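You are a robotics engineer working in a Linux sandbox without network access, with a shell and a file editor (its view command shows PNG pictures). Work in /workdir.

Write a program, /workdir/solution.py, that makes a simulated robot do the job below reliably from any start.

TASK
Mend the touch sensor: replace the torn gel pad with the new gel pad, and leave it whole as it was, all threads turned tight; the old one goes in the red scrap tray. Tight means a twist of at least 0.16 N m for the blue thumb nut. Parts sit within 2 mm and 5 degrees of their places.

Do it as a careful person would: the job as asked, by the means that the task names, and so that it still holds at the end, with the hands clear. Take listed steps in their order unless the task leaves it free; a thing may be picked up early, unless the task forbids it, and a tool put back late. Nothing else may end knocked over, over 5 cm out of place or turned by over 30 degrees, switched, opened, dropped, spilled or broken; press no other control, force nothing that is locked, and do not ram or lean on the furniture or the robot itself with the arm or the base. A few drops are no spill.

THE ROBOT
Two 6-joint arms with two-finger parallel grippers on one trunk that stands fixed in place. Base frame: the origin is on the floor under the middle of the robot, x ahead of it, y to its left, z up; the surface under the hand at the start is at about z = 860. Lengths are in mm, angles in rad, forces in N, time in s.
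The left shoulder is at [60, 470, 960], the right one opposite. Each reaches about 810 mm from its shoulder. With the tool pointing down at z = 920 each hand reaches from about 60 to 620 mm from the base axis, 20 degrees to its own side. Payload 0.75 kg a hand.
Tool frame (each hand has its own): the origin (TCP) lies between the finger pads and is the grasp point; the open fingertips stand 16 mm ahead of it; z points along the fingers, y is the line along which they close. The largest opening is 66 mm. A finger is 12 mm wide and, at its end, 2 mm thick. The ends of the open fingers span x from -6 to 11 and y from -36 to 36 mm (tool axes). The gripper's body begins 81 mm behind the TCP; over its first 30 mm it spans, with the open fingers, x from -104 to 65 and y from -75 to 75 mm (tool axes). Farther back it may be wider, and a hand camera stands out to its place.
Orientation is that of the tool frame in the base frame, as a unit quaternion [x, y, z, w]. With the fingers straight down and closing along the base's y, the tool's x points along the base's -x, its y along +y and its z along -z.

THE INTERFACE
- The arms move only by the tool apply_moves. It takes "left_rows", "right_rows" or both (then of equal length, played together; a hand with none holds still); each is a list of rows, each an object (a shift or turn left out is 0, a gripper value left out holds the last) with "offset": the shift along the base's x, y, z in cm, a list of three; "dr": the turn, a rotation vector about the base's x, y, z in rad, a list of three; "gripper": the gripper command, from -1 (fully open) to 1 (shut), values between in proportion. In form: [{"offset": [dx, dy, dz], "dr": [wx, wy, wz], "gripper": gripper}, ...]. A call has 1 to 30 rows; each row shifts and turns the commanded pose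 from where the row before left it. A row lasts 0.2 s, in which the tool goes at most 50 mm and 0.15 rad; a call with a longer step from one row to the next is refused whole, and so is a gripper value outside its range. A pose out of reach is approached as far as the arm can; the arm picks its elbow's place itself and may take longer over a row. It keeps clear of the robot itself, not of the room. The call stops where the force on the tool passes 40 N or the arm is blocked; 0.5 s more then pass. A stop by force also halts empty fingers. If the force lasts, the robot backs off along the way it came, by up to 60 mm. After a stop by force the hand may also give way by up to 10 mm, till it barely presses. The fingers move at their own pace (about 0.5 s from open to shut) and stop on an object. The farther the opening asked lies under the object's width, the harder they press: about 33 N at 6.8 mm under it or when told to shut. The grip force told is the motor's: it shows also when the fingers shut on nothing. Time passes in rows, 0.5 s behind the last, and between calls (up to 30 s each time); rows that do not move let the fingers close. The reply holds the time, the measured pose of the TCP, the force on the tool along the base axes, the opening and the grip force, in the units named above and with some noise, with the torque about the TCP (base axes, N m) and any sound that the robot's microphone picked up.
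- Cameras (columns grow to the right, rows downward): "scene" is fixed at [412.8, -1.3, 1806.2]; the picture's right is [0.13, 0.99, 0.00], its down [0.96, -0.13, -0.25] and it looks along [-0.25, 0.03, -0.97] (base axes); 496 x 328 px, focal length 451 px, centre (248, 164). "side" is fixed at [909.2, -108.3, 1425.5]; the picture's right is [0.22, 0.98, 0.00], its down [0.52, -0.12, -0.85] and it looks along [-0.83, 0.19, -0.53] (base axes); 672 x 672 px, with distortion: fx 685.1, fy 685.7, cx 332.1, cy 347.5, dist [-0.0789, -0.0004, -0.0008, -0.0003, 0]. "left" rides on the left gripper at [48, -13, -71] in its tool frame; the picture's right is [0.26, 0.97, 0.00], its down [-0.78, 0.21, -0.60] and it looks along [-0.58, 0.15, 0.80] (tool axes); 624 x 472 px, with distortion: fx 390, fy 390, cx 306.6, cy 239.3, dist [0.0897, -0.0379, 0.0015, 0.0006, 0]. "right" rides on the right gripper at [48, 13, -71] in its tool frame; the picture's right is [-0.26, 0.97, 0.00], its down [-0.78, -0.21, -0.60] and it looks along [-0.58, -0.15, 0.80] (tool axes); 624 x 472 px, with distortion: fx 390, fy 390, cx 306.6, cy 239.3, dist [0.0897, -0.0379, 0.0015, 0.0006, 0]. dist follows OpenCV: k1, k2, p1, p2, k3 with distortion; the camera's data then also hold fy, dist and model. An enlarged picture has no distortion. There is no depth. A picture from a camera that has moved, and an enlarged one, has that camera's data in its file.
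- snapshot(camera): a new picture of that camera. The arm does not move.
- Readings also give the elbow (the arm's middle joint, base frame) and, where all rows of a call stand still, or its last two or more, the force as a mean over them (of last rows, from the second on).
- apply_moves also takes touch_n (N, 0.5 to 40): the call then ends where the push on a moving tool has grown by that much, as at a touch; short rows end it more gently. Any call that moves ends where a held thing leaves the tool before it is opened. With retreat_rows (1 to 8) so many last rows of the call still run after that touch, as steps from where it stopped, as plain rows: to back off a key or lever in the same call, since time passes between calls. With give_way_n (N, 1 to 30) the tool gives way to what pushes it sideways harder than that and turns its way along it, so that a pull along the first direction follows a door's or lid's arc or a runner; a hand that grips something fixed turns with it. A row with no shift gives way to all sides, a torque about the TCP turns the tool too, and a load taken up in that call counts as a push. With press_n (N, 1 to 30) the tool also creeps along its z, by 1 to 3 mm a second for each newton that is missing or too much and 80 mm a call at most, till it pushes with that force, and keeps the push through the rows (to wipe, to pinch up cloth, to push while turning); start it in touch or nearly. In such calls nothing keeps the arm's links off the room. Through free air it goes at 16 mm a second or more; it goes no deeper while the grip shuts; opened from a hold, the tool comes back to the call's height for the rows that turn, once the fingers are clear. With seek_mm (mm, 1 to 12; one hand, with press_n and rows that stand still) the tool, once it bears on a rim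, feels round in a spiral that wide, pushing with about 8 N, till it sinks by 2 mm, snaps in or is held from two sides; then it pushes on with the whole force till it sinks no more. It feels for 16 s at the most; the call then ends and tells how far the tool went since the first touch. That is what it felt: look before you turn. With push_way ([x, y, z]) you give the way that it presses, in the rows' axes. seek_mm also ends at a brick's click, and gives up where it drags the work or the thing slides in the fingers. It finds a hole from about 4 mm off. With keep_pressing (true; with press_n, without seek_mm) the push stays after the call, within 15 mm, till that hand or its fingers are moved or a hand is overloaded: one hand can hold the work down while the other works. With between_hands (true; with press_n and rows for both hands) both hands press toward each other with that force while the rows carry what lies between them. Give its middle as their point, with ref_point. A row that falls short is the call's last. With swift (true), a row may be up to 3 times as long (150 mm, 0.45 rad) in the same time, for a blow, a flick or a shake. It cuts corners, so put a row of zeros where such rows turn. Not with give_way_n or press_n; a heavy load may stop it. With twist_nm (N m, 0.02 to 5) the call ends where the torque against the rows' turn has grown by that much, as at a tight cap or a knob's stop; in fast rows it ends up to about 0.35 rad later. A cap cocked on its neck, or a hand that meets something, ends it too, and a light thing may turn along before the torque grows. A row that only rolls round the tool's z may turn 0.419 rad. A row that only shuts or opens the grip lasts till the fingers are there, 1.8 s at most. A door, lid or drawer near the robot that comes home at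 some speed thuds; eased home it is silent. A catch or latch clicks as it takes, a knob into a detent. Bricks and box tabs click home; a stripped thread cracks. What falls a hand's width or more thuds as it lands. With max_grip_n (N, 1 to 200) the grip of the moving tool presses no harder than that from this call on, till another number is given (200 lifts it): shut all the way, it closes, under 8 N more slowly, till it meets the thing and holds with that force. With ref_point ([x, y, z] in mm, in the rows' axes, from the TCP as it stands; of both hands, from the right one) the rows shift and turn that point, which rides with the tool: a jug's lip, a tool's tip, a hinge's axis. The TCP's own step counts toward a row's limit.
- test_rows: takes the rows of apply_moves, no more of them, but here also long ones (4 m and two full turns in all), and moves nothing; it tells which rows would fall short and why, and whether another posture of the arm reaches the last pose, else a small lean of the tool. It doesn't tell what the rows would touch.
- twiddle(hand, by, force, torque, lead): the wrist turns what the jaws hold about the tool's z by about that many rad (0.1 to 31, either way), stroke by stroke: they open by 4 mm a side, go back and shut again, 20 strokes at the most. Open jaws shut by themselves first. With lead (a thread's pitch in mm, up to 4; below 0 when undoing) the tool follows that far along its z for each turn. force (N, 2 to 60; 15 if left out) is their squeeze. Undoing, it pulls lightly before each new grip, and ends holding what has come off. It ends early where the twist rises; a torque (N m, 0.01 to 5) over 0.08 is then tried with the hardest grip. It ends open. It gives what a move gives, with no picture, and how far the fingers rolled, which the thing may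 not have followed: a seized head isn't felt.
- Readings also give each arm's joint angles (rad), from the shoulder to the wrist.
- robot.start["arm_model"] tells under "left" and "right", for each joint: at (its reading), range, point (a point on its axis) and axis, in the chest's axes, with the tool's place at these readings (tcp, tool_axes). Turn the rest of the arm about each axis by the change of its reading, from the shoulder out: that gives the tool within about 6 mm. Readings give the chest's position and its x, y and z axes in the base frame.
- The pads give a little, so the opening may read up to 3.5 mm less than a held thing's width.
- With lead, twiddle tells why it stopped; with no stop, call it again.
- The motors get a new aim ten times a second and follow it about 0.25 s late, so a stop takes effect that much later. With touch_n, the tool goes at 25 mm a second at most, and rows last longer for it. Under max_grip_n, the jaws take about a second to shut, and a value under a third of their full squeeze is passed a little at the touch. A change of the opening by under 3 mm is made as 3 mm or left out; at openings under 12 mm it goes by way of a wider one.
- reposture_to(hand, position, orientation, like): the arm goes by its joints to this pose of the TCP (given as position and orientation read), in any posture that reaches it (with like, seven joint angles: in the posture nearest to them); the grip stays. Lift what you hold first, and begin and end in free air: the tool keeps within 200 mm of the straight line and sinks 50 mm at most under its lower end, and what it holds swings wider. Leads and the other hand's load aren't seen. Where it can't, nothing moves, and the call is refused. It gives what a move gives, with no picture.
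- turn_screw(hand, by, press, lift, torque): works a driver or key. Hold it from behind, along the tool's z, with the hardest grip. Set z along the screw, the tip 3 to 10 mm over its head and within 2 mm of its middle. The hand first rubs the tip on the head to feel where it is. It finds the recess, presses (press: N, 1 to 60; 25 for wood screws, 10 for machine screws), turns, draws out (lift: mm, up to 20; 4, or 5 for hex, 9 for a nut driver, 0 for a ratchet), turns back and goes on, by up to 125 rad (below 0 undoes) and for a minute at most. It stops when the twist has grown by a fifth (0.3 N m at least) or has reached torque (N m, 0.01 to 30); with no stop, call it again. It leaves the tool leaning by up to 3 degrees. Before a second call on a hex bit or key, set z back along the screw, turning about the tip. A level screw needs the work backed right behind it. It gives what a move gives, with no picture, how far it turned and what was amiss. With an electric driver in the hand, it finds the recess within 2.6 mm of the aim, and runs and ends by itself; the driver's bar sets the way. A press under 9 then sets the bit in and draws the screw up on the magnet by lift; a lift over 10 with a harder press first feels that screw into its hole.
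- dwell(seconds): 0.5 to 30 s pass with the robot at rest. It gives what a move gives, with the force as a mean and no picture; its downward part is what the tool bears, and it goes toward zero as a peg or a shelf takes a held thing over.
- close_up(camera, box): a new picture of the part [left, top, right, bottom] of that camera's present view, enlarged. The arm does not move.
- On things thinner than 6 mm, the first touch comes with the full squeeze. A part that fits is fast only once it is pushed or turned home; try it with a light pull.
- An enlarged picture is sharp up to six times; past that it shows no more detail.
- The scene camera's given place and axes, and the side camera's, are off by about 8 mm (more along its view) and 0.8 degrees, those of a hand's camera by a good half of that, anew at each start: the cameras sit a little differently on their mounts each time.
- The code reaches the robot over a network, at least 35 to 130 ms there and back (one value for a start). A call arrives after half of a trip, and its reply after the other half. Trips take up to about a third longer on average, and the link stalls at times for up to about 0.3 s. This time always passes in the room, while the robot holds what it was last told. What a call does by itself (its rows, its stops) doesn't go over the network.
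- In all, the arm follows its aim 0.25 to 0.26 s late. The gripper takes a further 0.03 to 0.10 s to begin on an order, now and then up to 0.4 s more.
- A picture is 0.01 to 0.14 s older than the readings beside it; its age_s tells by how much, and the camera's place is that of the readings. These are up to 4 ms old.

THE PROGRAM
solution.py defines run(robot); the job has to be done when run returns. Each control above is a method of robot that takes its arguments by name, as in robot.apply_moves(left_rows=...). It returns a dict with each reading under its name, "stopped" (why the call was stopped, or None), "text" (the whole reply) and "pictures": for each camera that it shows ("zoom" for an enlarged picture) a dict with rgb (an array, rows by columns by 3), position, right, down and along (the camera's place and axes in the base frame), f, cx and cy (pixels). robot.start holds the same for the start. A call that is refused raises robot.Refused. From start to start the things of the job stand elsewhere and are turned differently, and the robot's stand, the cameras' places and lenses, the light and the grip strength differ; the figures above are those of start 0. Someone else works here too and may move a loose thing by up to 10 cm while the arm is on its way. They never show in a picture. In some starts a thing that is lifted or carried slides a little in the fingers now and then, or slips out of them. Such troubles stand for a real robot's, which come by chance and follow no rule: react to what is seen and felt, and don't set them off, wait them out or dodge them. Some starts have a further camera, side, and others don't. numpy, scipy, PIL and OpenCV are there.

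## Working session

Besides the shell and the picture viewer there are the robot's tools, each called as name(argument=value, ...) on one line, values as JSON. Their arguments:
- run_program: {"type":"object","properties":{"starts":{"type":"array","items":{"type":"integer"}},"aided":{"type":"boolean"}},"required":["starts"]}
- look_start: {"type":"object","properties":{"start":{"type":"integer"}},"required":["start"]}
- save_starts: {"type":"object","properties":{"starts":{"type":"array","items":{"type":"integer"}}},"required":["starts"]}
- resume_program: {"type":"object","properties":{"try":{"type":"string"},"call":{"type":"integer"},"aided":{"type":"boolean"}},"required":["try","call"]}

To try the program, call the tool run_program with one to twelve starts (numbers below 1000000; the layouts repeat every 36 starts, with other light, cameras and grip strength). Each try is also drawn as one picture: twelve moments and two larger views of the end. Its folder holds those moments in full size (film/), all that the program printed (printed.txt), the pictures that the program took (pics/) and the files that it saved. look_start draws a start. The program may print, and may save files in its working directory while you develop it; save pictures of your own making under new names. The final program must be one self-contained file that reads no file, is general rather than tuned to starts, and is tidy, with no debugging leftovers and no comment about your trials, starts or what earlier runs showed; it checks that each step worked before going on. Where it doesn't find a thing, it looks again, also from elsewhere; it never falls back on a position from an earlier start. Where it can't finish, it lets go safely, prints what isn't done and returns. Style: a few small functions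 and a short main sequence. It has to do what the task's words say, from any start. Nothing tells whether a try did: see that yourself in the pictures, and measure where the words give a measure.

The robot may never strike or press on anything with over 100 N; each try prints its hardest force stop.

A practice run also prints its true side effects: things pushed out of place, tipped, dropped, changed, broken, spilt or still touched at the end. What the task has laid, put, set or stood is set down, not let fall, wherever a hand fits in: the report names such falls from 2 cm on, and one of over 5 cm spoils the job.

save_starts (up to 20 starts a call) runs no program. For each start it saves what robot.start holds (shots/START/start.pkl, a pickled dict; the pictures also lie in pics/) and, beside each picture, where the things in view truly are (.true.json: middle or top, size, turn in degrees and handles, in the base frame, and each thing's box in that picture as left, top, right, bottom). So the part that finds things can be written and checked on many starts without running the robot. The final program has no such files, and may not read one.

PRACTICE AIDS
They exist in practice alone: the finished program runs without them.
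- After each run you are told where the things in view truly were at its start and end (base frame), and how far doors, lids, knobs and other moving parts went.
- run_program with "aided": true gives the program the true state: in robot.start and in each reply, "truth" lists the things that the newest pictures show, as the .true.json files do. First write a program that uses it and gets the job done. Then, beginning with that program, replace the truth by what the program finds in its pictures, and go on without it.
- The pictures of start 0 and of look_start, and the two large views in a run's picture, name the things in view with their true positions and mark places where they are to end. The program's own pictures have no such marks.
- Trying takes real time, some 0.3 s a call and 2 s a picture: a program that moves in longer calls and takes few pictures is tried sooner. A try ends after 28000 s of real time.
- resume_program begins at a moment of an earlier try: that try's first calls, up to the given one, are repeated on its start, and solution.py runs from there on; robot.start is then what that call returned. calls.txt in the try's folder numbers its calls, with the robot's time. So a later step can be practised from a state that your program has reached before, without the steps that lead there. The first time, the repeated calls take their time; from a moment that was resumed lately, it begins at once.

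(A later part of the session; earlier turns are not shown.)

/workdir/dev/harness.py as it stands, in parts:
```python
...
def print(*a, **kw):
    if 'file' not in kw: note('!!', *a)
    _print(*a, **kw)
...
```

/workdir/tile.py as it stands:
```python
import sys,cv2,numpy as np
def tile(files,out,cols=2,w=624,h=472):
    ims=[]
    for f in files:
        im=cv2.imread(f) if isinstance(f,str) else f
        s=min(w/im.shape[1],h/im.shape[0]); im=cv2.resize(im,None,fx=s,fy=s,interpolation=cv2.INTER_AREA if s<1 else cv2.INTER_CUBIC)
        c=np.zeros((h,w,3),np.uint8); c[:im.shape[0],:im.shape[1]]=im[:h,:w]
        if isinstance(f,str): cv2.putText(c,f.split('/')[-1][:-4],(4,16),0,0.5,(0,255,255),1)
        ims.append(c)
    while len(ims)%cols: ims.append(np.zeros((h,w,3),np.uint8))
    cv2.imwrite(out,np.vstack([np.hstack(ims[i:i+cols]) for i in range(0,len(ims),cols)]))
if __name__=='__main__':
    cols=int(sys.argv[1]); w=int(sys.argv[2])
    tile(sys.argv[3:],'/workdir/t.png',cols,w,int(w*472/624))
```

```bash
cd /workdir; sed -n 830,1238p solution.py
```

```text
    for _ in range(2):
        hand.travel(hover())
        bench.sight(hand, whole)
        if apart(hand.pose, hover()) < 6:
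            break
    hand.glide(grasp(hand, thing, yaw, pitch))
    hand.shift([0, 0, 2])
    hand.shut_on(thing)
    thing.misses = 0


def take(bench, hand, thing):
    if hand.held is not thing:
        reach_round(bench, hand, thing)
        hand.held, hand.grip, thing.fitted, thing.laid = thing, inv(hand.pose) @ thing.place, False, False
        hand.shift([0, 0, 35], 5)
        if not hand.feels(thing):
            raise Mishap(f"the {thing.name} slipped")


def open_up(hand):
    """Open the fingers a little, back them off, and open them wide."""
    hand.jaws(hand.opening + 13, max_grip_n=200)
    hand.shift(-35 * hand.pose[:3, 2], 8)
    hand.jaws(66)


def let_go(hand):
    thing, hand.held = hand.held, None
    thing.place, thing.laid = hand.pose @ hand.grip, True
    open_up(hand)


def carrying(hand, position, wind):
    """The tool's pose that sets the held thing down: upright if the tool can lean so far, else on a face."""
    T = hand.upright(position, wind)
    axis, tilt = np.cross((T @ hand.grip)[:3, 2], [0, 0, 1]), tilt_of(T @ hand.grip)
    swing = np.clip(tilt - np.pi / 2 * np.ceil((tilt - LEAN - 0.3) / (np.pi / 2)), -LEAN, LEAN)
    T = shifted(T, np.r_[0, 0, 0, swing * axis / (norm(axis) + 1e-9)])
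    T = hand.leaning(shifted(T, position - (T @ hand.grip)[:3, 3]), pose(position))
    return raised(T, position[2] - corners(hand.held.shape, T @ hand.grip)[:, 2].min())


def load(hand, T):
    """Points on the hand and on what it holds, with the tool at T."""
    return np.vstack([apply(T, hand_hull(hand.opening + 13)), corners(hand.held.shape, T @ hand.grip)])


def set_down(bench, hand, T):
    thing, slack = hand.held, 12 + 8 * len(bench.blocked)  # blocked time and again, it hangs lower than is known
    hand.travel(raised(T, slack + 6))
    hand.glide(raised(T, slack + 2), 3)
    if hand.touch_down(T) > slack:
        bench.blocked.append(T @ hand.grip)
        raise Mishap(f"something is in the way of the {thing.name}")
    let_go(hand)
    thing.lost = thing.lost or tilt_of(thing.place) > 0.3
    bench.sight(hand, thing, bench.WIDE)


def park(bench, hand, taker):
    """Set the held thing down on clear table, where the taker reaches it with ease."""
    def cost(option):
        T, wind = pose(option[0]), option[1]
        stretch = max(taker.distance(T), 430) + 5 * max(taker.distance(T), 550) + 3 * max(hand.distance(T), 580)
        return stretch / 100 + apart(T, bench.sensor.place) / 300 + abs(wind) / 5

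    def trouble(option):
        """It has to come down on a face, with as much room on the far side for taking it up again."""
        T = carrying(hand, *option)
        near = load(hand, T)
        far = (near - option[0]) * [-1, -1, 1] + option[0]
        return bench.crowding(np.vstack([near, far])) + 5 * np.sin(2 * tilt_of(T @ hand.grip)) ** 2

    spots = [spot for spot in grid(np.arange(220, 600, 15), np.arange(-690, 691, 15), [TABLE - 2])
             if 250 < hand.distance(pose(spot)) < FAR + 30 and taker.distance(pose(spot)) < FAR
             and all(apart(pose(spot), T) > 45 for T in [bench.tray.place, *bench.blocked])
             and bench.crowding(spot[None], margin=42) < 0.01]
    option = choose([(spot, wind) for spot in spots for wind in WINDS], cost, trouble)
    set_down(bench, hand, carrying(hand, *option))


def held_squarely(hand):
    (pitch, cant, _), slide = hand.grip[:3, 2], hand.grip[:3, 3] - [0, 0, hand.held.hold + TIP]
    return (hand.grip[2, 2] < 0 and abs(pitch) < 0.09 and abs(cant) < (0.16 if hand.held.shape is PAD else 0.09)
            and norm(slide[:2]) < (3.5 if hand.held.shape is NUT else 6) and abs(slide[2]) < 4.5)


def fetch(bench, hand, part, squarely=True):
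    """Get a part into this hand; it is set down and taken anew as often as its place or the way it lies asks."""
    for _ in range(6):
        giver = bench.hand_for(part, hand)
        take(bench, giver, part)
        if giver is hand and (not squarely or held_squarely(hand)):
            return
        park(bench, giver, hand)
    raise Mishap(f"the {part.name} is not to be had squarely")


def stow(bench, part):
    """See that a part stands upright on the table."""
    for _ in range(6):
        hand = bench.hand_for(part, bench.hand)
        stands = tilt_of(part.place) < 0.1 and part.place[2, 3] < TABLE + 10 and not bench.in_tray(part)
        if stands and hand.held is not part:
            return
        take(bench, hand, part)
        park(bench, hand, bench.hand)
    raise Mishap(f"the {part.name} does not stand on the table")


def offer(bench, part, entry):
    """Bring a part over the rim that it has to pass, `entry` above its rest; gives the tool's pose at that rest."""
    hand = bench.hand
    fetch(bench, hand, part)
    bench.look_over(hand, bench.sensor)
    if not held_squarely(hand):
        raise Mishap(f"the {part.name} has slid in the fingers")

    def seated(yaw):
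        return bench.sensor.place @ level(part.rest, yaw) @ inv(hand.grip)

    if part in bench.nuts:
        yaws = yaw_of(pose(rotation=DOWN) @ hand.grip) + np.array([-np.pi / 2, np.pi / 2])
        yaw = max(yaws, key=lambda yaw: (hand.wind(seated(yaw)) + 3.6) % (2 * np.pi))
    else:
        yaw = min((0, np.pi), key=lambda yaw: abs(hand.wind(seated(yaw))) + yaw / 2)
    peek = -32 * np.sign(hand.told_mount[1, 3]) * (part is bench.bezel)  # right under the bezel, little is to be seen
    hand.travel(raised(seated(yaw), entry + 28) @ pose((0, peek, 0)))
    for scope, gap in ((bench.NEAR, 13), (bench.FINE, 4)):
        bench.sight(hand, bench.sensor, scope)
        hand.shift(step_to(seated(yaw), hand.pose) * [0, 0, 0, 0, 0, 1])
        goal = shifted(hand.pose, apply(bench.sensor.place, part.rest) - (hand.pose @ hand.grip)[:3, 3])
        hand.glide(raised(goal, entry + gap), 0.6)
    return goal


def fit(bench, part, entry):
    """Put a pad or the bezel in its place on the sensor, feeling for the way in where it lands on a rim."""
    hand = bench.hand
    if part.fitted:
        bench.look_over(hand, bench.sensor)
    else:
        goal = offer(bench, part, entry)
        before, gap = np.inf, hand.touch_down(goal)
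        while 3 < gap < before - 2:
            hand.feel_in()
            before, gap = gap, hand.touch_down(goal)
        if gap > 4:
            raise Mishap(f"the {part.name} does not go in")
        let_go(hand)
        part.fitted = True
    bench.check_seat(part)


# ---------------------------------------------------------------- the nuts

def grip_nut(bench, nut, roll):
    """Take a new grip on a fitted nut, with the wrist at this roll; the aim leans against the sensor's creep."""
    hand, hover = bench.hand, nut.place[2, 3] + TIP + 24
    hand.jaws(35)
    hand.back_off(hover)
    hand.roll(roll)
    hand.move(hand.upright(np.r_[nut.place[:2, 3], min(hand.pose[2, 3], hover + 15)], roll))
    bench.sight(hand, bench.sensor)
    creep = (nut.place[:3, 3] - apply(bench.home, nut.rest)) * [1, 1, 0]
    hand.glide(shifted(tool_at(nut.place, nut.hold), -(creep / 4).clip(-2, 2)))
    nut.lost = True  # till the fingers find it
    hand.shut_on(nut)
    nut.lost = False


def stroke(hand, nut, roll, **options):
    """Turn the gripped nut with the wrist, and tell whether its twist ended that."""
    before = hand.wound
    try:
        return hand.roll(roll, **options)
    finally:
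        nut.turns += (hand.wound - before) / (2 * np.pi)


def lift_off(bench, nut):
    """Lift an undone nut a little, and put it back if the sensor comes along."""
    hand, start = bench.hand, bench.hand.pose
    hand.held, hand.grip, nut.fitted = nut, inv(tool_at(pose(), nut.hold)), False
    hand.back_off(start[2, 3] + 9)
    T, match = bench.measure(bench.see_held(hand), bench.sensor, bench.NEAR)
    if match < MATCH or apply(T - bench.sensor.place, nut.seat)[2] > 4:
        hand.touch_down(start)
        hand.held, nut.fitted = None, True
        raise Mishap("the nut is still on its thread")


def undo(bench, nut):
    if nut.fitted:
        pull_near(bench)
        nut.turns = min(nut.turns, THREAD)
        while nut.turns < THREAD + 0.3:
            grip_nut(bench, nut, -ROLL)
            stroke(bench.hand, nut, ROLL)
        lift_off(bench, nut)
    stow(bench, nut)


def start_nut(bench, nut):
    """Set a nut on its stud and turn it; the weakest grip then slides off it if it has caught the thread."""
    hand = bench.hand
    if nut.fitted:
        return
    nut.turns = THREAD
    goal = offer(bench, nut, 1)
    hand.touch_down(goal)
    hand.feel_in()
    with suppress(Mishap):
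        stroke(hand, nut, -2.85, swing=0.2, step=(0, 0, -5))
    hand.shut_on(nut, 2)
    with suppress(Mishap):
        hand.back_off(goal[2, 3] + 15)
        hand.shut_on(nut)
    if hand.feels(nut):
        raise Mishap("the nut has not caught the thread")
    let_go(hand)
    nut.fitted = True
    bench.look_over(hand, bench.sensor)
    bench.check_seat(nut)


def run_down(bench):
    """Screw the nuts down by turns, so that the bezel stays level; one that jams is started anew."""
    while (nut := max(bench.nuts, key=lambda nut: nut.turns)).turns > 0.1:
        grip_nut(bench, nut, ROLL)
        if stroke(bench.hand, nut, max(-ROLL, ROLL - 2 * np.pi * nut.turns), twist_nm=SNUG):
            if nut.turns > 2:
                undo(bench, nut)
                raise Mishap("the nut has jammed on its thread")
            nut.turns = 0


def tighten(bench, nut, twist):
    """Turn a nut on in small steps till the wrist reads this twist, or nearly so if the fingers keep slipping."""
    hand = bench.hand
    for share in (0.97, 0.92, 0.86, 0.8, 0.8):
        grip_nut(bench, nut, 1.3)
        felt = [0.0]
        while felt[-1] < twist and hand.wound > -1.3 and len(felt) < 45:
            stroke(hand, nut, hand.wound - np.clip(twist - felt[-1], 0.06, 0.2), rest=2)
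            if hand.opening < 18.8:  # the nut is working its way out of the fingers
                break
            felt.append(hand.reading("wrist_torque")[2])
        if max(felt) > share * twist:
            return
    raise Mishap("the nut does not come tight")


def screw_on(bench):
    for nut in bench.nuts:
        start_nut(bench, nut)
    pull_near(bench)
    run_down(bench)
    for nut in bench.nuts:
        tighten(bench, nut, SNUG)
    for nut in bench.nuts:
        tighten(bench, nut, TIGHT)
        open_up(bench.hand)
        bench.check_seat(nut)


# ---------------------------------------------------------------- the job

def slide_sensor(bench, step):
    """Slide the sensor over the table by its housing."""
    hand = bench.hand
    reach_round(bench, hand, bench.sensor)
    start, told, gone = hand.pose, np.zeros(3), np.zeros(3)
    for _ in range(4):
        if norm(step - gone) > 8:
            hand.shift(step - gone, 8)
            told, gone = told + step - gone, (hand.pose - start)[:3, 3] * [1, 1, 0]
    hand.shift(gone - told, 8)
    hand.jaws(66)
    bench.drift = bench.drift + gone
    bench.put(bench.sensor, shifted(bench.sensor.place, gone))
    hand.rise()


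def clearest(bench, steps, cost_of):
    """The best of these steps for the sensor, by its cost and by what lies in the way."""
    def trouble(step):
        swept = [apply(shifted(bench.sensor.place, part * step), foot) for part in (0.5, 0.75, 1)]
        return bench.crowding(np.vstack(swept), bench.sensor)

    foot = np.vstack([np.c_[box(125, 85) * k, np.full(4, 10)] for k in grid([0, 0.5, 1], [0, 0.5, 1])])
    return choose(steps, cost_of, trouble)


def far_stud(hand, T):
    return max(hand.distance(T @ level((x, 0, 0))) for x in STUDS)


def begin(bench):
    """Find the things, and choose the hand for the work."""
    bench.survey()
    guess = bench.sensor.place
    bench.hand = min(bench.hands, key=lambda hand: far_stud(hand, guess))
    bench.look_over(bench.hand, bench.sensor)
    if apart(bench.sensor.place, guess) < 30:
        bench.realign((bench.sensor.place - guess)[:3, 3] * [1, 1, 0])
    for view in bench.hand.look_round():
        bench.map_room(view)


def pull_near(bench):
    """Pull the sensor toward the working hand if that can't stand upright over both nuts."""
    hand, sensor = bench.hand, bench.sensor
    bench.look_over(hand, sensor)
    if far_stud(hand, sensor.place) > 538:
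        steps = [step for step in spread(180, 6) if far_stud(hand, shifted(sensor.place, step)) < 515]
        slide_sensor(bench, clearest(bench, steps, lambda step: norm(step) / 50))
        bench.look_over(hand, sensor)
    bench.home = sensor.place


def push_back(bench):
    """Slide the sensor back if the work has taken it far from its place."""
    if norm(bench.drift) > 25:
        steps = [-part * bench.drift for part in (0.9, 0.75, 0.6, 0.4, 0.2)]
        slide_sensor(bench, clearest(bench, steps, lambda step: (norm(step + bench.drift) / 15) ** 2))


def scrap(bench):
    """Lay the torn pad in the tray; if it has fallen in, it is taken up and laid down properly."""
    tray, pad = bench.tray, bench.old
    if pad in bench.standing() and bench.in_tray(pad) and (pad.laid or pad.misses > 5):
        return
    hand = bench.hand_for(tray, bench.hand)
    if pad.fitted:
        take(bench, bench.hand, pad)
    fetch(bench, hand, pad, squarely=False)
    bench.look_over(hand, tray)
    floor = tray.place[:3, 3] + [0, 0, 4]
    wind = choose(WINDS, abs, lambda wind: bench.crowding(load(hand, carrying(hand, floor, wind)), tray))
    set_down(bench, hand, carrying(hand, floor, wind))
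    if not bench.in_tray(pad):
        raise Mishap("the torn pad is not in the tray")


def recover(bench):
    """After a mishap: note what has left the fingers, get clear, and find what is lost."""
    for hand in bench.hands:
        hand.reply = bench.robot.dwell(seconds=0.5)
        if hand.held and not hand.feels(hand.held):
            hand.held.place, hand.held.lost, hand.held = level((*hand.pose[:2, 3], TABLE)), True, None
        if not hand.held and hand.opening < 64:
            open_up(hand)
        hand.rise()
        if hand.held and hand.held.lost:
            park(bench, hand, bench.hand)
    for thing in bench.things:
        if thing.lost:
            thing.fitted = False
            if thing in bench.nuts:  # it may be on its stud, and have dragged the sensor along
                bench.look_over(bench.hand, bench.sensor)
            bench.hunt(thing)


def attempt(bench, step, *things):
    for count in range(14):
        try:
            if count:
                recover(bench)
            step(bench, *things)
            return True
        except (Mishap, bench.robot.Refused, cv2.error) as trouble:
            print("Trouble:", trouble)
    return False


def retire(bench):
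    """Set down whatever is still held, and take the hands away."""
    for thing in bench.things:
        thing.lost = False
    for hand in bench.hands:
        if hand.held:
            park(bench, hand, hand)
        elif hand.opening < 64:
            open_up(hand)
        hand.aside()


def plan(bench):
    first, second = bench.nuts
    return [("find the things", begin),
            ("undo the first nut", undo, first),
            ("undo the second nut", undo, second),
            ("take the bezel off", stow, bench.bezel),
            ("put the torn pad in the tray", scrap),
            ("fit the new pad", fit, bench.new, 5.6),
            ("put the bezel on", fit, bench.bezel, 15),
            ("screw the nuts on tight", screw_on),
            ("put the sensor back", push_back)]


def run(robot):
    bench = Bench(robot)
    steps = plan(bench)
    while steps and attempt(bench, *steps[0][1:]):
        steps.pop(0)
    attempt(bench, retire)
    print("Not done: " + "; ".join(step[0] for step in steps) if steps else "The sensor is mended.")
```

View /workdir/runs/041_start328/film.png

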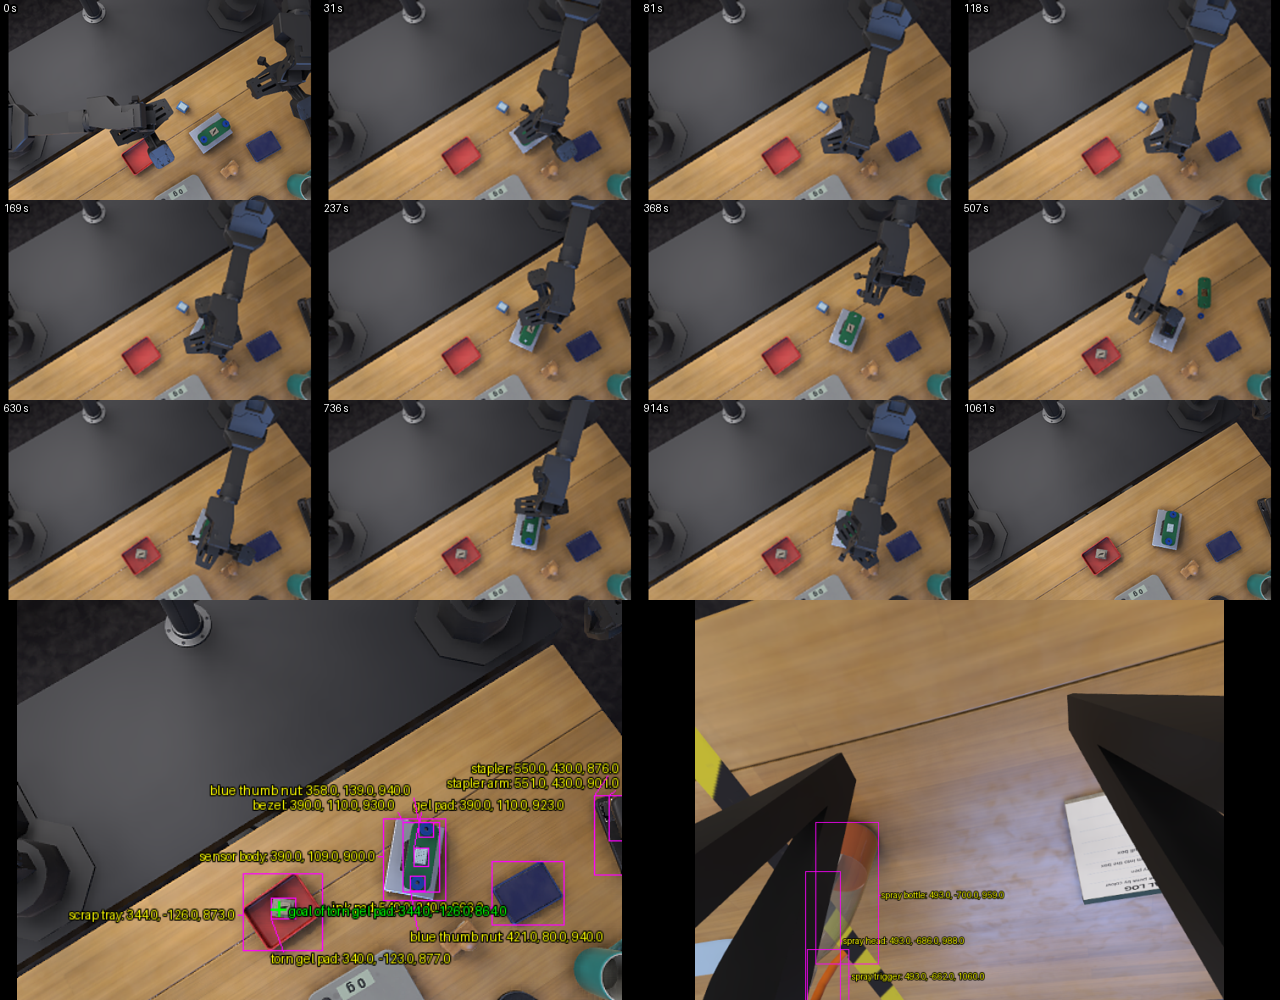

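```bash
cd /workdir/runs/041_start328; wc -l calls.txt; head -150 calls.txt | cut -c1-200; ls pics | head -40
```

```text
789 calls.txt
1 2.8 s apply_moves
2 4.1 s apply_moves
3 8.3 s apply_moves
4 8.4 s snapshot
5 9.7 s apply_moves
6 13.7 s apply_moves
7 13.8 s snapshot
8 15.8 s apply_moves
9 18.9 s apply_moves
10 19.0 s snapshot
11 21.1 s apply_moves
12 21.2 s snapshot
13 23.4 s apply_moves
14 23.6 s snapshot
15 24.8 s apply_moves
16 28.7 s apply_moves
17 28.8 s snapshot
18 30.5 s apply_moves
19 33.0 s apply_moves
20 34.3 s apply_moves
21 34.4 s snapshot
22 36.2 s apply_moves
23 37.2 s apply_moves
24 38.1 s apply_moves
25 38.9 s apply_moves
26 39.7 s apply_moves
27 40.7 s apply_moves
28 44.0 s apply_moves
29 44.8 s apply_moves
30 46.2 s apply_moves
31 49.5 s apply_moves
32 50.5 s apply_moves
33 50.6 s snapshot
34 52.0 s apply_moves
35 53.1 s apply_moves
36 54.1 s apply_moves
37 55.5 s apply_moves
38 58.9 s apply_moves
39 60.0 s apply_moves
40 61.4 s apply_moves
41 64.8 s apply_moves
42 65.8 s apply_moves
43 66.0 s snapshot
44 67.6 s apply_moves
45 68.4 s apply_moves
46 69.2 s apply_moves
47 70.1 s apply_moves
48 70.9 s apply_moves
49 71.9 s apply_moves
50 75.3 s apply_moves
51 76.4 s apply_moves
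52 77.8 s apply_moves
53 81.0 s apply_moves
54 82.0 s apply_moves
55 82.2 s snapshot
56 83.6 s apply_moves
57 84.5 s apply_moves
58 85.4 s apply_moves
59 86.4 s apply_moves
60 89.6 s apply_moves
61 90.7 s apply_moves
62 91.9 s apply_moves
63 95.2 s apply_moves
64 96.2 s apply_moves
65 96.3 s snapshot
66 97.9 s dwell
67 98.7 s apply_moves
68 100.3 s apply_moves
69 101.3 s apply_moves
70 102.5 s dwell
71 104.9 s apply_moves
72 106.3 s apply_moves
73 106.4 s snapshot
74 109.0 s apply_moves
75 111.4 s apply_moves
76 112.6 s apply_moves
77 112.7 s snapshot
78 114.4 s apply_moves
79 115.2 s apply_moves
80 116.0 s apply_moves
81 117.0 s apply_moves
82 118.2 s dwell
83 119.0 s apply_moves
84 120.6 s apply_moves
85 121.9 s apply_moves
86 123.0 s dwell
87 125.6 s apply_moves
88 127.0 s apply_moves
89 127.2 s snapshot
90 129.0 s apply_moves
91 129.1 s snapshot
92 134.7 s apply_moves
93 134.8 s snapshot
94 136.5 s apply_moves
95 139.1 s apply_moves
96 140.3 s apply_moves
97 140.4 s snapshot
98 142.1 s apply_moves
99 143.1 s apply_moves
100 143.9 s apply_moves
101 144.8 s apply_moves
102 145.8 s apply_moves
103 149.0 s apply_moves
104 150.0 s apply_moves
105 151.6 s apply_moves
106 154.8 s apply_moves
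107 155.8 s apply_moves
108 155.9 s snapshot
109 157.4 s apply_moves
110 158.2 s apply_moves
111 159.1 s apply_moves
112 160.1 s apply_moves
113 163.3 s apply_moves
114 164.3 s apply_moves
115 165.5 s apply_moves
116 168.9 s apply_moves
117 169.9 s apply_moves
118 170.0 s snapshot
119 171.7 s apply_moves
120 172.5 s apply_moves
121 173.3 s apply_moves
122 174.1 s apply_moves
123 175.0 s apply_moves
124 176.0 s apply_moves
125 179.2 s apply_moves
126 180.2 s apply_moves
127 181.7 s apply_moves
128 184.9 s apply_moves
129 185.9 s apply_moves
130 186.1 s snapshot
131 187.7 s apply_moves
132 188.6 s apply_moves
133 189.4 s apply_moves
134 190.4 s apply_moves
135 193.9 s apply_moves
136 195.1 s apply_moves
137 195.2 s snapshot
138 198.1 s apply_moves
139 199.9 s apply_moves
140 201.7 s apply_moves
141 202.6 s apply_moves
142 203.4 s apply_moves
143 204.2 s apply_moves
144 206.2 s apply_moves
145 207.2 s apply_moves
146 208.9 s apply_moves
147 209.9 s apply_moves
148 210.0 s snapshot
149 211.9 s apply_moves
150 213.6 s apply_moves
000_left.json
000_left.png
000_right.json
000_right.png
000_scene.json
000_scene.png
000_side.json
000_side.png
005_scene.json
005_scene.png
009_left.json
009_left.png
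013_left.json
013_left.png
015_left.json
015_left.png
017_left.json
017_left.png
021_left.json
021_left.png
026_left.json
026_left.png
041_left.json
041_left.png
053_left.json
053_left.png
068_left.json
068_left.png
080_left.json
080_left.png
090_left.json
090_left.png
095_left.json
095_left.png
109_left.json
109_left.png
111_left.json
111_left.png
114_left.json
114_left.png
```

```bash
cd /workdir; P=runs/041_start328/pics; python3 tile.py 4 400 $P/009_left.png $P/021_left.png $P/026_left.png $P/041_left.png $P/053_left.png $P/068_left.png $P/080_left.png $P/090_left.png $P/095_left.png $P/109_left.png $P/111_left.png $P/114_left.png; ls runs/041_start328/film
```

```text
00_0s.png
01_31s.png
02_81s.png
03_118s.png
04_169s.png
05_237s.png
06_368s.png
07_507s.png
08_630s.png
09_736s.png
10_914s.png
11_1061s.png
```

View /workdir/t.png

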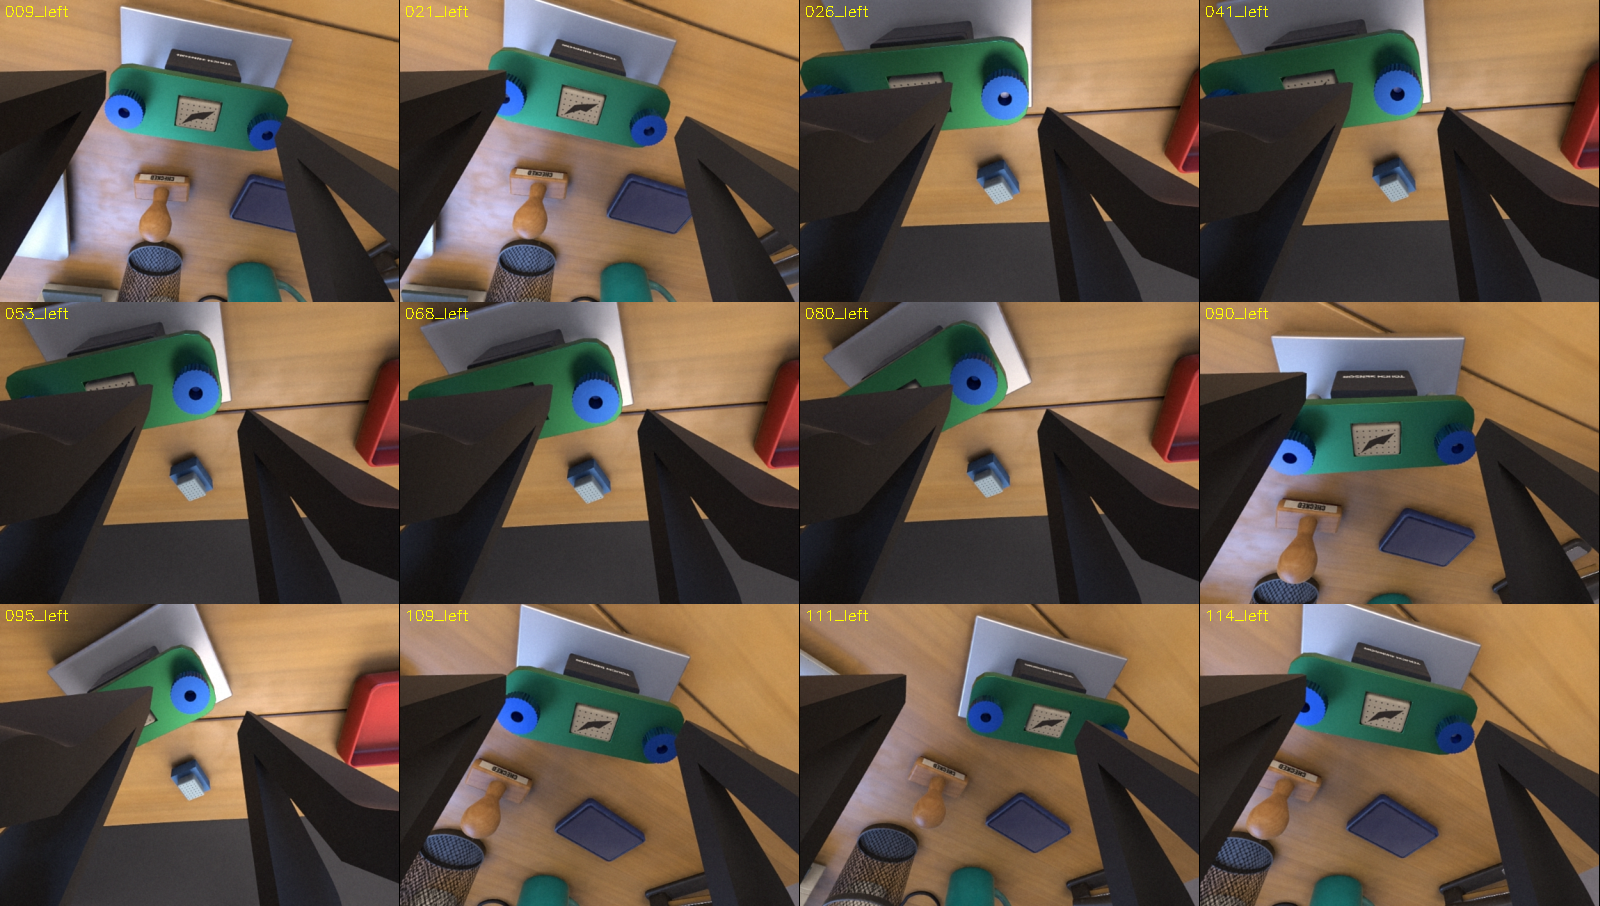

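View /workdir/runs/041_start326/film.png

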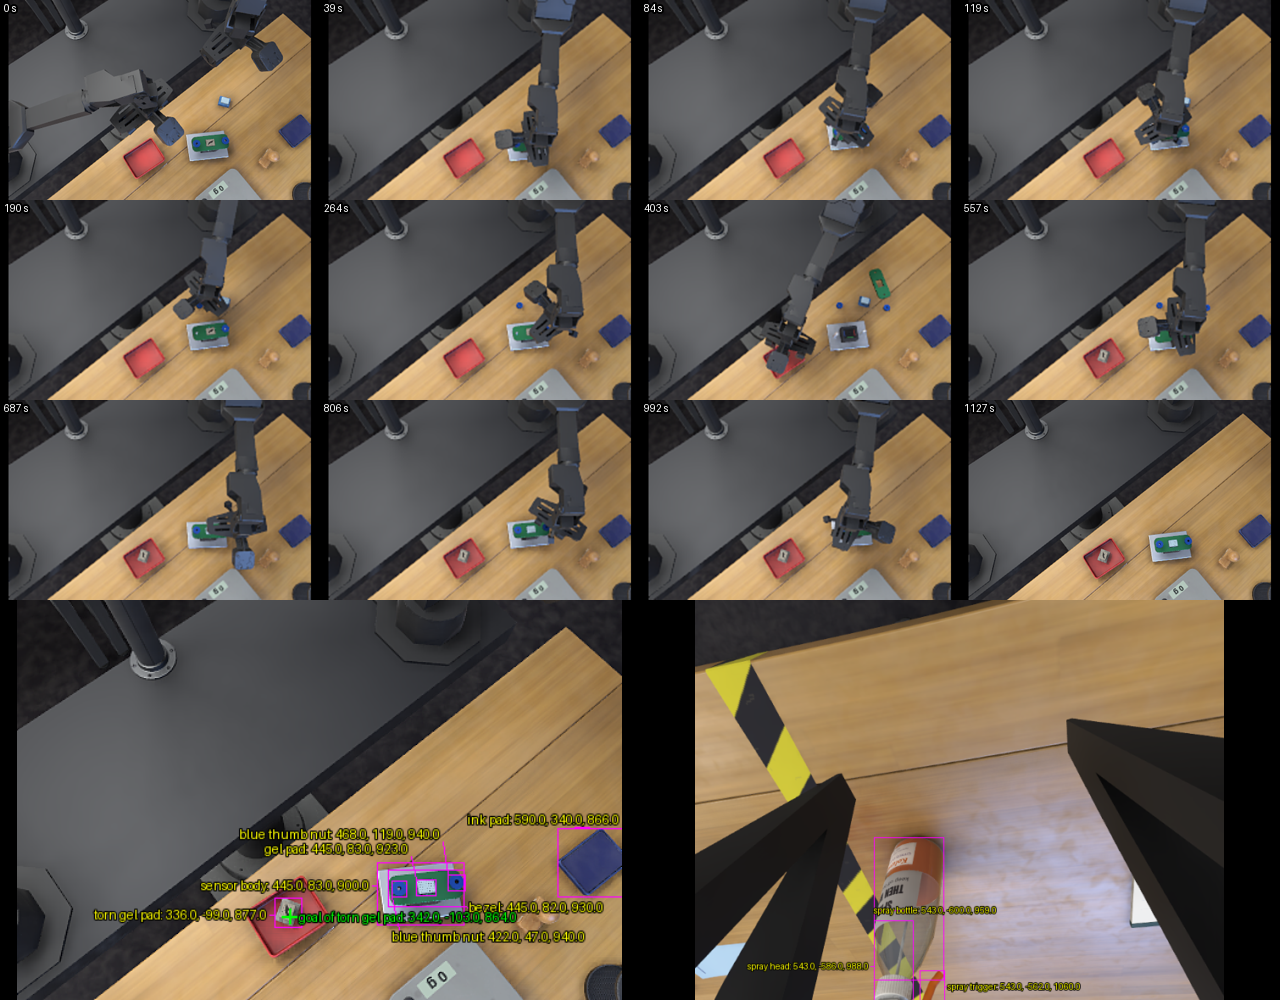

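```bash
cd /workdir; cat build.sh; ls src dev; cat dev/edit.py; grep -n "drift" src/*.py; for s in 326 335 358; do echo $s; grep -n dwell runs/041_start$s/calls.txt | tr '\n' ';'; tail -1 runs/041_start$s/calls.txt; grep -v -E "apply_moves$|snapshot$|dwell$" runs/041_start$s/calls.txt | head; done
```

```text
#!/bin/bash
# build.sh final | build.sh [RESUME] [STOP] [extra file]
cd /workdir
if [ "$1" = final ]; then cat src/*.py > solution.py; else
{ cat src/*.py; echo; echo "RESUME, STOP, EXTRA = ${1:-None}, ${2:-None}, lambda bench: None"; cat dev/harness.py; [ -n "$3" ] && cat $3; } > solution.py; fi
python3 -m py_compile solution.py && wc -l solution.py
dev:
a2.py
a3.py
ba.py
ba1.py
ba2.py
ba3.py
c1.py
c2.py
core.py
ctl.py
d1.py
d2.py
dbg.py
dims.py
e1.py
e2.py
e3.py
e4.py
e5.py
e6.py
e7.py
e8.py
e9.py
edit.py
f1.py
harness.py
ins.py
jumps.py
lag.py
lib.py
mounts.pkl
off.py
refit.py
roll.pkl
s1.py
s2.py
s3.py
s4.py
s5.py
s6.py
shapes.py
table.py
tight.py
v1.py
v2.py
v3.py
v4.py
v5.py
v6.py
v7.py
vis.py
x_drop.py
x_even.py
x_lag.py
x_loosen.py
x_seek.py
x_zoom.py
xlib.py

src:
a_geometry.py
b_view.py
c_hand.py
d_bench.py
e_job.py
def edit(p,*pairs):
    p='/workdir/src/'+p; s=open(p).read()
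    for a,b in pairs:
        assert s.count(a)==1,(p,a,s.count(a)); s=s.replace(a,b)
    open(p,'w').write(s)
def between(p,a,b,new):
    p='/workdir/src/'+p; s=open(p).read(); i=s.index(a); j=s.index(b,i+1) if b else len(s)
    open(p,'w').write(s[:i]+new+s[j:])

def span(p,a,b):
    s=open('/workdir/src/'+p).read(); i=s.index(a); return s[i:s.index(b,i+1)]
src/d_bench.py:39:        self.corner, self.scene_error, self.drift = np.array([100.0, -800.0]), np.zeros(3), np.zeros(3)
src/d_bench.py:123:        self.scene_error, self.corner, self.drift = self.scene_error + step, self.corner + step[:2], np.zeros(3)
src/d_bench.py:192:            self.drift = self.drift + (T - thing.place)[:3, 3] * [1, 1, 0]
src/e_job.py:336:    bench.drift = bench.drift + gone
src/e_job.py:380:    if norm(bench.drift) > 25:
src/e_job.py:381:        steps = [-part * bench.drift for part in (0.9, 0.75, 0.6, 0.4, 0.2)]
src/e_job.py:382:        slide_sensor(bench, clearest(bench, steps, lambda step: (norm(step + bench.drift) / 15) ** 2))
326
359:359 486.8 s dwell;364:364 493.0 s dwell;369:369 501.8 s dwell;370:370 502.9 s dwell;585:585 811.5 s dwell;589:589 816.5 s dwell;668:668 918.2 s dwell;672:672 923.1 s dwell;843 1127.3 s apply_moves
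335
754 936.3 s apply_moves
358
308:308 400.0 s dwell;313:313 406.3 s dwell;441:441 635.9 s dwell;443:443 638.4 s dwell;470:470 680.5 s dwell;472:472 683.0 s dwell;476:476 687.2 s dwell;477:477 688.3 s dwell;537:537 769.6 s dwell;539:539 772.1 s dwell;608:608 873.0 s dwell;612:612 877.8 s dwell;971 1320.1 s apply_moves
```

```bash
cd /workdir; cat dev/harness.py; cat lg.sh; sed -n 1,22p src/a_geometry.py
```

```text
# ================================================================ development harness
import pickle, sys, traceback, time
np.set_printoptions(precision=1, suppress=True, linewidth=250)
_log = open('log.txt', 'w'); _pic = [0]
def note(*a): print(*[round(float(x), 2) if isinstance(x, (float, np.floating)) else x for x in a], file=_log, flush=True)
def brief(T): return f"[{T[0,3]:.1f} {T[1,3]:.1f} {T[2,3]-860:.1f} yaw {np.degrees(yaw_of(T)):.1f} tilt {np.degrees(T[0,2]):.1f} {np.degrees(T[1,2]):.1f}]"
def callers():
    f, names = sys._getframe(2), []
    while f and len(names) < 3:
        if f.f_code.co_name not in ('play', 'shift', '<lambda>', 'call', 'call2', 'wrapped'): names.append(f.f_code.co_name)
        f = f.f_back
    return '<'.join(names)
_cpu = [time.process_time()]
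class Proxy:
    def __init__(self, robot, start, count): self._r, self.start, self.Refused, self.count, self.truth = robot, start, robot.Refused, count, None
    def __getattr__(self, name):
        def call(**kw):
            cpu = time.process_time() - _cpu[0]
            if cpu > 2.5: note(f'!! cpu {cpu:.1f} before {callers()}')
            try: return call2(**kw)
            finally: _cpu[0] = time.process_time()
        def call2(**kw):
            r = getattr(self._r, name)(**kw); self.count += 1; self.truth = r.get('truth')
            if name == 'snapshot': return r
            for h in ('left', 'right'):
                if h + '_rows' in kw or kw.get('hand') == h:
                    rows = kw.get(h + '_rows', []); g = lambda k: np.array(r[f'{h}_{k}'])
                    off = 10 * np.sum([x.get('offset', [0, 0, 0]) for x in rows], 0); dr = np.sum([x.get('dr', [0, 0, 0]) for x in rows], 0)
                    R = Rotation.from_quat(g('orientation')).as_matrix(); opts = {k: v for k, v in kw.items() if not k.endswith('_rows')}
                    more = ' | '.join(l for l in r['text'].split('\n') if l and not l.startswith(('left', 'right', 'chest', 't:')))
                    note(f"  {self.count} t{r['t']:.0f} {h[0]} {callers()} d{off} r{np.degrees(dr)} {opts or ''} -> p{g('position') - [0,0,876]} z{np.degrees(R[:2,2])} q{g('joint angles')[6]:.2f} f{g('contact_force')} tz{g('wrist_torque')[2]:.2f} w{g('gripper_width')} g{g('finger_force')}", more[:230])
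            return r
        return call
_fits = []
_locate = View.locate
def locate(self, shape, starts, shifts, doubt, *a, **kw):
    T, m = _locate(self, shape, starts, shifts, doubt, *a, **kw)
    _fits.append(dict(view=self, place=self.place, shape=shape, starts=starts, shifts=shifts, doubt=doubt, T=T, match=m, free=self.free.copy())); return T, m
View.locate = locate
def overlay(fits, name):
    im = fits[-1]['view'].rgb[:, :, ::-1].copy()
    best = {}
    for k in fits:
        key = id(k['shape'][0]), len(k['shape']), k['shifts'].shape if len(best) == 0 else 0
        if key not in best or k['match'] > best[key]['match']: best[key] = k
    for k in best.values():
        v = k['view']
        if isinstance(k['shape'][0], Finger): continue
        free, v.free, place, v.place = v.free, k['free'], v.place, k['place']; _, pix, n, seen = v.outline(k['shape'], k['T'], 1.2); v.free, v.place = free, place
        if seen.any():
            off, st = v.edge_near(pix[seen], n[seen], 2)
            for (u, w), g in zip(pix[seen], (abs(off) < 1) & (st > .054)): cv2.circle(im, (int(u + .5), int(w + .5)), 0 if g else 1, (0, 255, 255) if g else (0, 0, 255), -1)
    cv2.imwrite(name + '.jpg', im, [1, 92])
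_sight = Bench.sight
def sight(self, hand, thing, *a, **kw):
    del _fits[:]; before = thing.place
    try: return _sight(self, hand, thing, *a, **kw)
    finally:
        if _fits:
            name = f"{self.robot.count:03d}_{thing.name.replace(' ', '_')}"; overlay(_fits, name); v = _fits[-1]['view']
            pickle.dump(dict(rgb=v.rgb, place=v.place, focal=v.focal, centre=v.centre, dist=v.distortion, tool=v.tool, w=hand.opening, thing=thing.name, held=hand.held and hand.held.name,
                fitted=[t.fitted for t in self.things], truth=self.robot.truth, fits=[{k: x for k, x in f.items() if k not in ('view', 'shape')} for f in _fits if not isinstance(f['shape'][0], Finger)]), open(name + '.pkl', 'wb'))
            note(f"SIGHT {name} {callers()} m", [round(float(f['match']), 2) for f in _fits], brief(thing.place), 'moved', (thing.place - before)[:3, 3], 'skew', np.degrees(Rotation.from_matrix(hand.skew).as_rotvec()),
                 *(('grip', hand.grip[:3, 3], 'tilt', np.degrees(hand.grip[:2, 2])) if hand.held else ()))
            if self.robot.truth: note('   truth', *[f"{t['name'][:9]} {t['centre']} {t['yaw']} {t['tilt']};" for t in self.robot.truth if t['name'] in ('sensor body', 'bezel', 'blue thumb nut', 'gel pad', 'torn gel pad')])
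Bench.sight = sight
_check = Bench.check_seat
def check_seat(self, part):
    ok = False
    try: _check(self, part); ok = True
    finally:
        k = _fits[-1]
        if k['shape'] is part.shape:
            before = k['starts'][0]; seated = k['view'].fit(part.shape, before, [0.3, 0.3, 0.15, 0.003, 0.003, 0.01], (3, 2))[1]
            if not ok: overlay([k], f"{self.robot.count:03d}_seat_{part.name.replace(' ', '_')}")
            d = inv(before) @ k['T']; note(f"SIGHT {self.robot.count:03d}_seat {part.name} m", seated, k['match'], 'off', d[:3, 3], 'tilt', np.degrees(d[:2, 2]))
Bench.check_seat = check_seat
def dump(bench):
    return dict(count=bench.robot.count, things=[{k: v for k, v in t.__dict__.items() if k in ("place", "lost", "turns", "fitted", "misses", "laid")} for t in bench.things],
        hands=[dict({k: v for k, v in h.__dict__.items() if k in ('skew', 'aim', 'mount', 'grip')}, held=bench.things.index(h.held) if h.held else None) for h in bench.hands],
        bench={k: v for k, v in bench.__dict__.items() if isinstance(v, (np.ndarray, float, int)) or k == 'blocked'}, hand=bench.hands.index(bench.hand) if bench.hand else None, start=bench.robot.start)
def restore(robot, k):
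    bench = Bench(Proxy(robot, k['start'], k['count'])); bench.__dict__.update(k['bench'])
    reply = robot.start if 'left_position' in robot.start else bench.robot.dwell(seconds=.5)
    for t, d in zip(bench.things, k['things']): t.__dict__.update(d)
    for h, d in zip(bench.hands, k['hands']): h.__dict__.update(d); h.held = None if d['held'] is None else bench.things[d['held']]; h.reply = reply
    bench.hand = None if k['hand'] is None else bench.hands[k['hand']]
    return bench
def zoom(bench, p, tag, half=55):
    pic = bench.robot.start['pictures'].get('side')
    if pic:
        u, v = np.clip(View(pic, camera_place(pic)).project(np.array([p], float))[0], half, 672 - half)
        r = bench.robot.close_up(camera='side', box=[int(u - half), int(v - half), int(u + half), int(v + half)])
        cv2.imwrite(f'{bench.robot.count:03d}_side_{tag}.jpg', r['pictures']['zoom']['rgb'][:, :, ::-1], [1, 92])
_print = print
def print(*a, **kw):
    if 'file' not in kw: note('!!', *a)
    _print(*a, **kw)
def run(robot):
    first = 0
    if RESUME: first = RESUME[1]; bench = restore(robot, pickle.load(open(f'/workdir/runs/{RESUME[0]}/ck{first}.pkl', 'rb')))
    else: bench = Bench(Proxy(robot, {k: v for k, v in robot.start.items() if k != 'truth'}, 0))
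    try:
        for i, (name, *step) in enumerate(plan(bench)):
            if i < first: continue
            pickle.dump(dump(bench), open(f'ck{i}.pkl', 'wb')); note(f'=== STEP {i} {name} (call {bench.robot.count})')
            if i == STOP: return
            if not attempt(bench, *step): print('Not done:', name); break
        else: print('The sensor is mended.')
        pickle.dump(dump(bench), open('ck99.pkl', 'wb')); note(f'=== END (call {bench.robot.count})')
        EXTRA(bench)
        attempt(bench, retire)
    except Exception: print(traceback.format_exc()[-900:])
#!/bin/bash
# lg.sh RUN  -> sights and steps ; lg.sh RUN A B -> all lines of calls A..B
f=$(ls -d /workdir/runs/$1*/ | head -1)log.txt
if [ -z "$2" ]; then grep -E "^(SIGHT|===|!!)" $f | sed -E 's/ tilt -?0.0 -?0.0\]/]/; s/<[a-z_]+ m/ m/' | cut -c1-200
else awk -v a=$2 -v b=$3 '/^  [0-9]/{n=$1} /^SIGHT/{n=substr($2,1,3)+0} n>=a&&n<=b' $f | sed -E 's/ r\[0. 0. 0.\] //; s/ tilt -?0.0 -?0.0\]/]/; s/ d\[0 0 0\]//; s/<[a-z_]+ (d\[|\{|->)/ \1/; s/  +/ /g; s/stopped in row/row/; s/\((left|right) hand\): //' | cut -c1-${4:-190}; fi
"""Replace the touch sensor's torn gel pad: open the sensor, scrap the old pad, fit the new one, close it tight."""
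from contextlib import suppress
from itertools import chain

import cv2
import numpy as np
from scipy.spatial.transform import Rotation

inv, norm = np.linalg.inv, np.linalg.norm
TABLE = 860.0
TIP = 16.0
DOWN = np.diag([-1.0, 1.0, -1.0])
LEAN, ROLL, FAR = 0.7, 2.52, 650.0
WINDS = 0, -0.8, 0.8, -1.6, 1.6, -2.4, 2.4
PITCH, THREAD, SNUG, TIGHT = 1.0, 6.0, 0.22, 0.32
MATCH, SURE = 0.5, 0.7


class Mishap(Exception):
    """A step did not work out and may be tried again."""
```

```bash
cd /workdir; cat > dev/yaws.py <<'E'
import re,glob,sys
import numpy as np
for d in sorted(glob.glob('/workdir/runs/0[34]*/log.txt')):
    if int(d[14:17])<33: continue
    last=first=None; out=[]
    for l in open(d):
        m=re.match(r'SIGHT (\d+)_sensor (\S+) m .*\] \[(-?[\d.]+) (-?[\d.]+) (-?[\d.]+) yaw (-?[\d.]+)',l)
        if not m: continue
        p=np.array([float(m[3]),float(m[4]),float(m[6])])
        if first is None: first=p
        if last is not None:
            dd=p-last; dd[2]=(dd[2]+180)%360-180
            if np.hypot(*dd[:2])>14 or abs(dd[2])>9: out.append(f"{m[1]}:{m[2][:9]} {np.hypot(*dd[:2]):.0f}mm {dd[2]:.0f}deg")
        last=p
    if last is None: continue
    t=last-first; t[2]=(t[2]+180)%360-180
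    print(d[14:-8],f"{np.hypot(*t[:2]):.0f}mm {t[2]:.0f}deg |",'; '.join(out))
E
python3 dev/yaws.py
```

```text
033_start124 55mm -2deg | 033:look_over 54mm 1deg
033_start134 6mm -2deg | 
033_start140 18mm 15deg | 142:look_over 10mm 14deg
033_start141 4mm 5deg | 
033_start143 4mm 2deg | 
033_start144 3mm -0deg | 
033_start146 42mm -0deg | 034:look_over 44mm 2deg
033_start147 33mm -4deg | 031:look_over 36mm 0deg
033_start150 48mm 2deg | 033:look_over 49mm -1deg
033_start152 34mm 4deg | 032:look_over 27mm -0deg
034_start124 60mm -5deg | 041:look_over 53mm 1deg; 068:grip_nut< 18mm -2deg
034_start140 5mm 1deg | 
034_start141 3mm 6deg | 
034_start144 5mm 6deg | 
034_start146 41mm -1deg | 037:look_over 37mm 1deg
034_start150 50mm -2deg | 040:look_over 48mm -1deg
034_start152 49mm 1deg | 038:look_over 34mm -1deg
034_start158 74mm 15deg | 043:look_over 66mm 3deg
035_start124 8mm -1deg | 
036_start144 136mm -112deg | 1906:look_over 20mm -8deg
037_start180 16mm -4deg | 
037_start182 49mm -1deg | 039:look_over 43mm 1deg
037_start183 56mm -8deg | 038:look_over 38mm 1deg
037_start184 31mm 30deg | 159:look_over 19mm -0deg
037_start185 4mm -4deg | 
037_start186 57mm -8deg | 038:look_over 43mm 1deg
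037_start187 87mm 1deg | 043:look_over 80mm 3deg
037_start188 48mm 47deg | 038:look_over 24mm -0deg; 524:look_over 50mm 39deg
037_start192 15mm -1deg | 
037_start199 18mm -7deg | 
037_start200 111mm 14deg | 044:look_over 110mm 3deg
037_start201 108mm 5deg | 043:look_over 91mm 0deg
038_start206 11mm 4deg | 
038_start208 19mm 9deg | 
038_start210 9mm 3deg | 422:look_over 1mm 10deg
038_start211 8mm 1deg | 
038_start212 9mm 2deg | 
038_start213 8mm 4deg | 
038_start214 12mm -6deg | 
038_start215 5mm 0deg | 
038_start222 65mm -8deg | 038:look_over 50mm 0deg; 483:look_over 11mm -10deg
038_start224 38mm 3deg | 038:look_over 27mm -1deg
038_start230 91mm 8deg | 043:look_over 74mm 4deg; 374:look_over 16mm 4deg; 421:look_over 17mm -5deg
038_start233 94mm -5deg | 043:look_over 88mm 3deg
039_start244 13mm -4deg | 
039_start258 61mm -4deg | 041:look_over 49mm -1deg
039_start260 46mm 1deg | 038:look_over 27mm -0deg
039_start266 76mm 4deg | 045:look_over 65mm 3deg; 711:look_over 17mm 4deg; 760:look_over 16mm -5deg
039_start269 88mm -5deg | 044:look_over 97mm 2deg
039_start272 113mm 2deg | 043:look_over 115mm 3deg
039_start275 105mm -14deg | 038:look_over 83mm -0deg; 482:look_over 19mm -14deg
039_start277 78mm 14deg | 046:look_over 57mm 2deg
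039_start279 42mm 6deg | 041:look_over 34mm -2deg; 582:look_over 7mm 10deg
039_start281 12mm 5deg | 
039_start283 8mm 3deg | 
039_start285 10mm -0deg | 
040_start288 22mm -0deg | 
040_start289 3mm 3deg | 
040_start291 65mm 0deg | 038:look_over 43mm 0deg
040_start293 6mm 4deg | 
040_start295 91mm 4deg | 042:look_over 81mm 3deg
040_start297 17mm -5deg | 
040_start298 45mm 2deg | 038:look_over 34mm 0deg
040_start300 17mm -0deg | 
040_start301 56mm 2deg | 041:look_over 53mm 2deg
040_start304 77mm -4deg | 042:look_over 69mm 3deg
040_start306 73mm -0deg | 043:look_over 49mm 2deg
040_start310 57mm 6deg | 043:look_over 43mm 4deg
```

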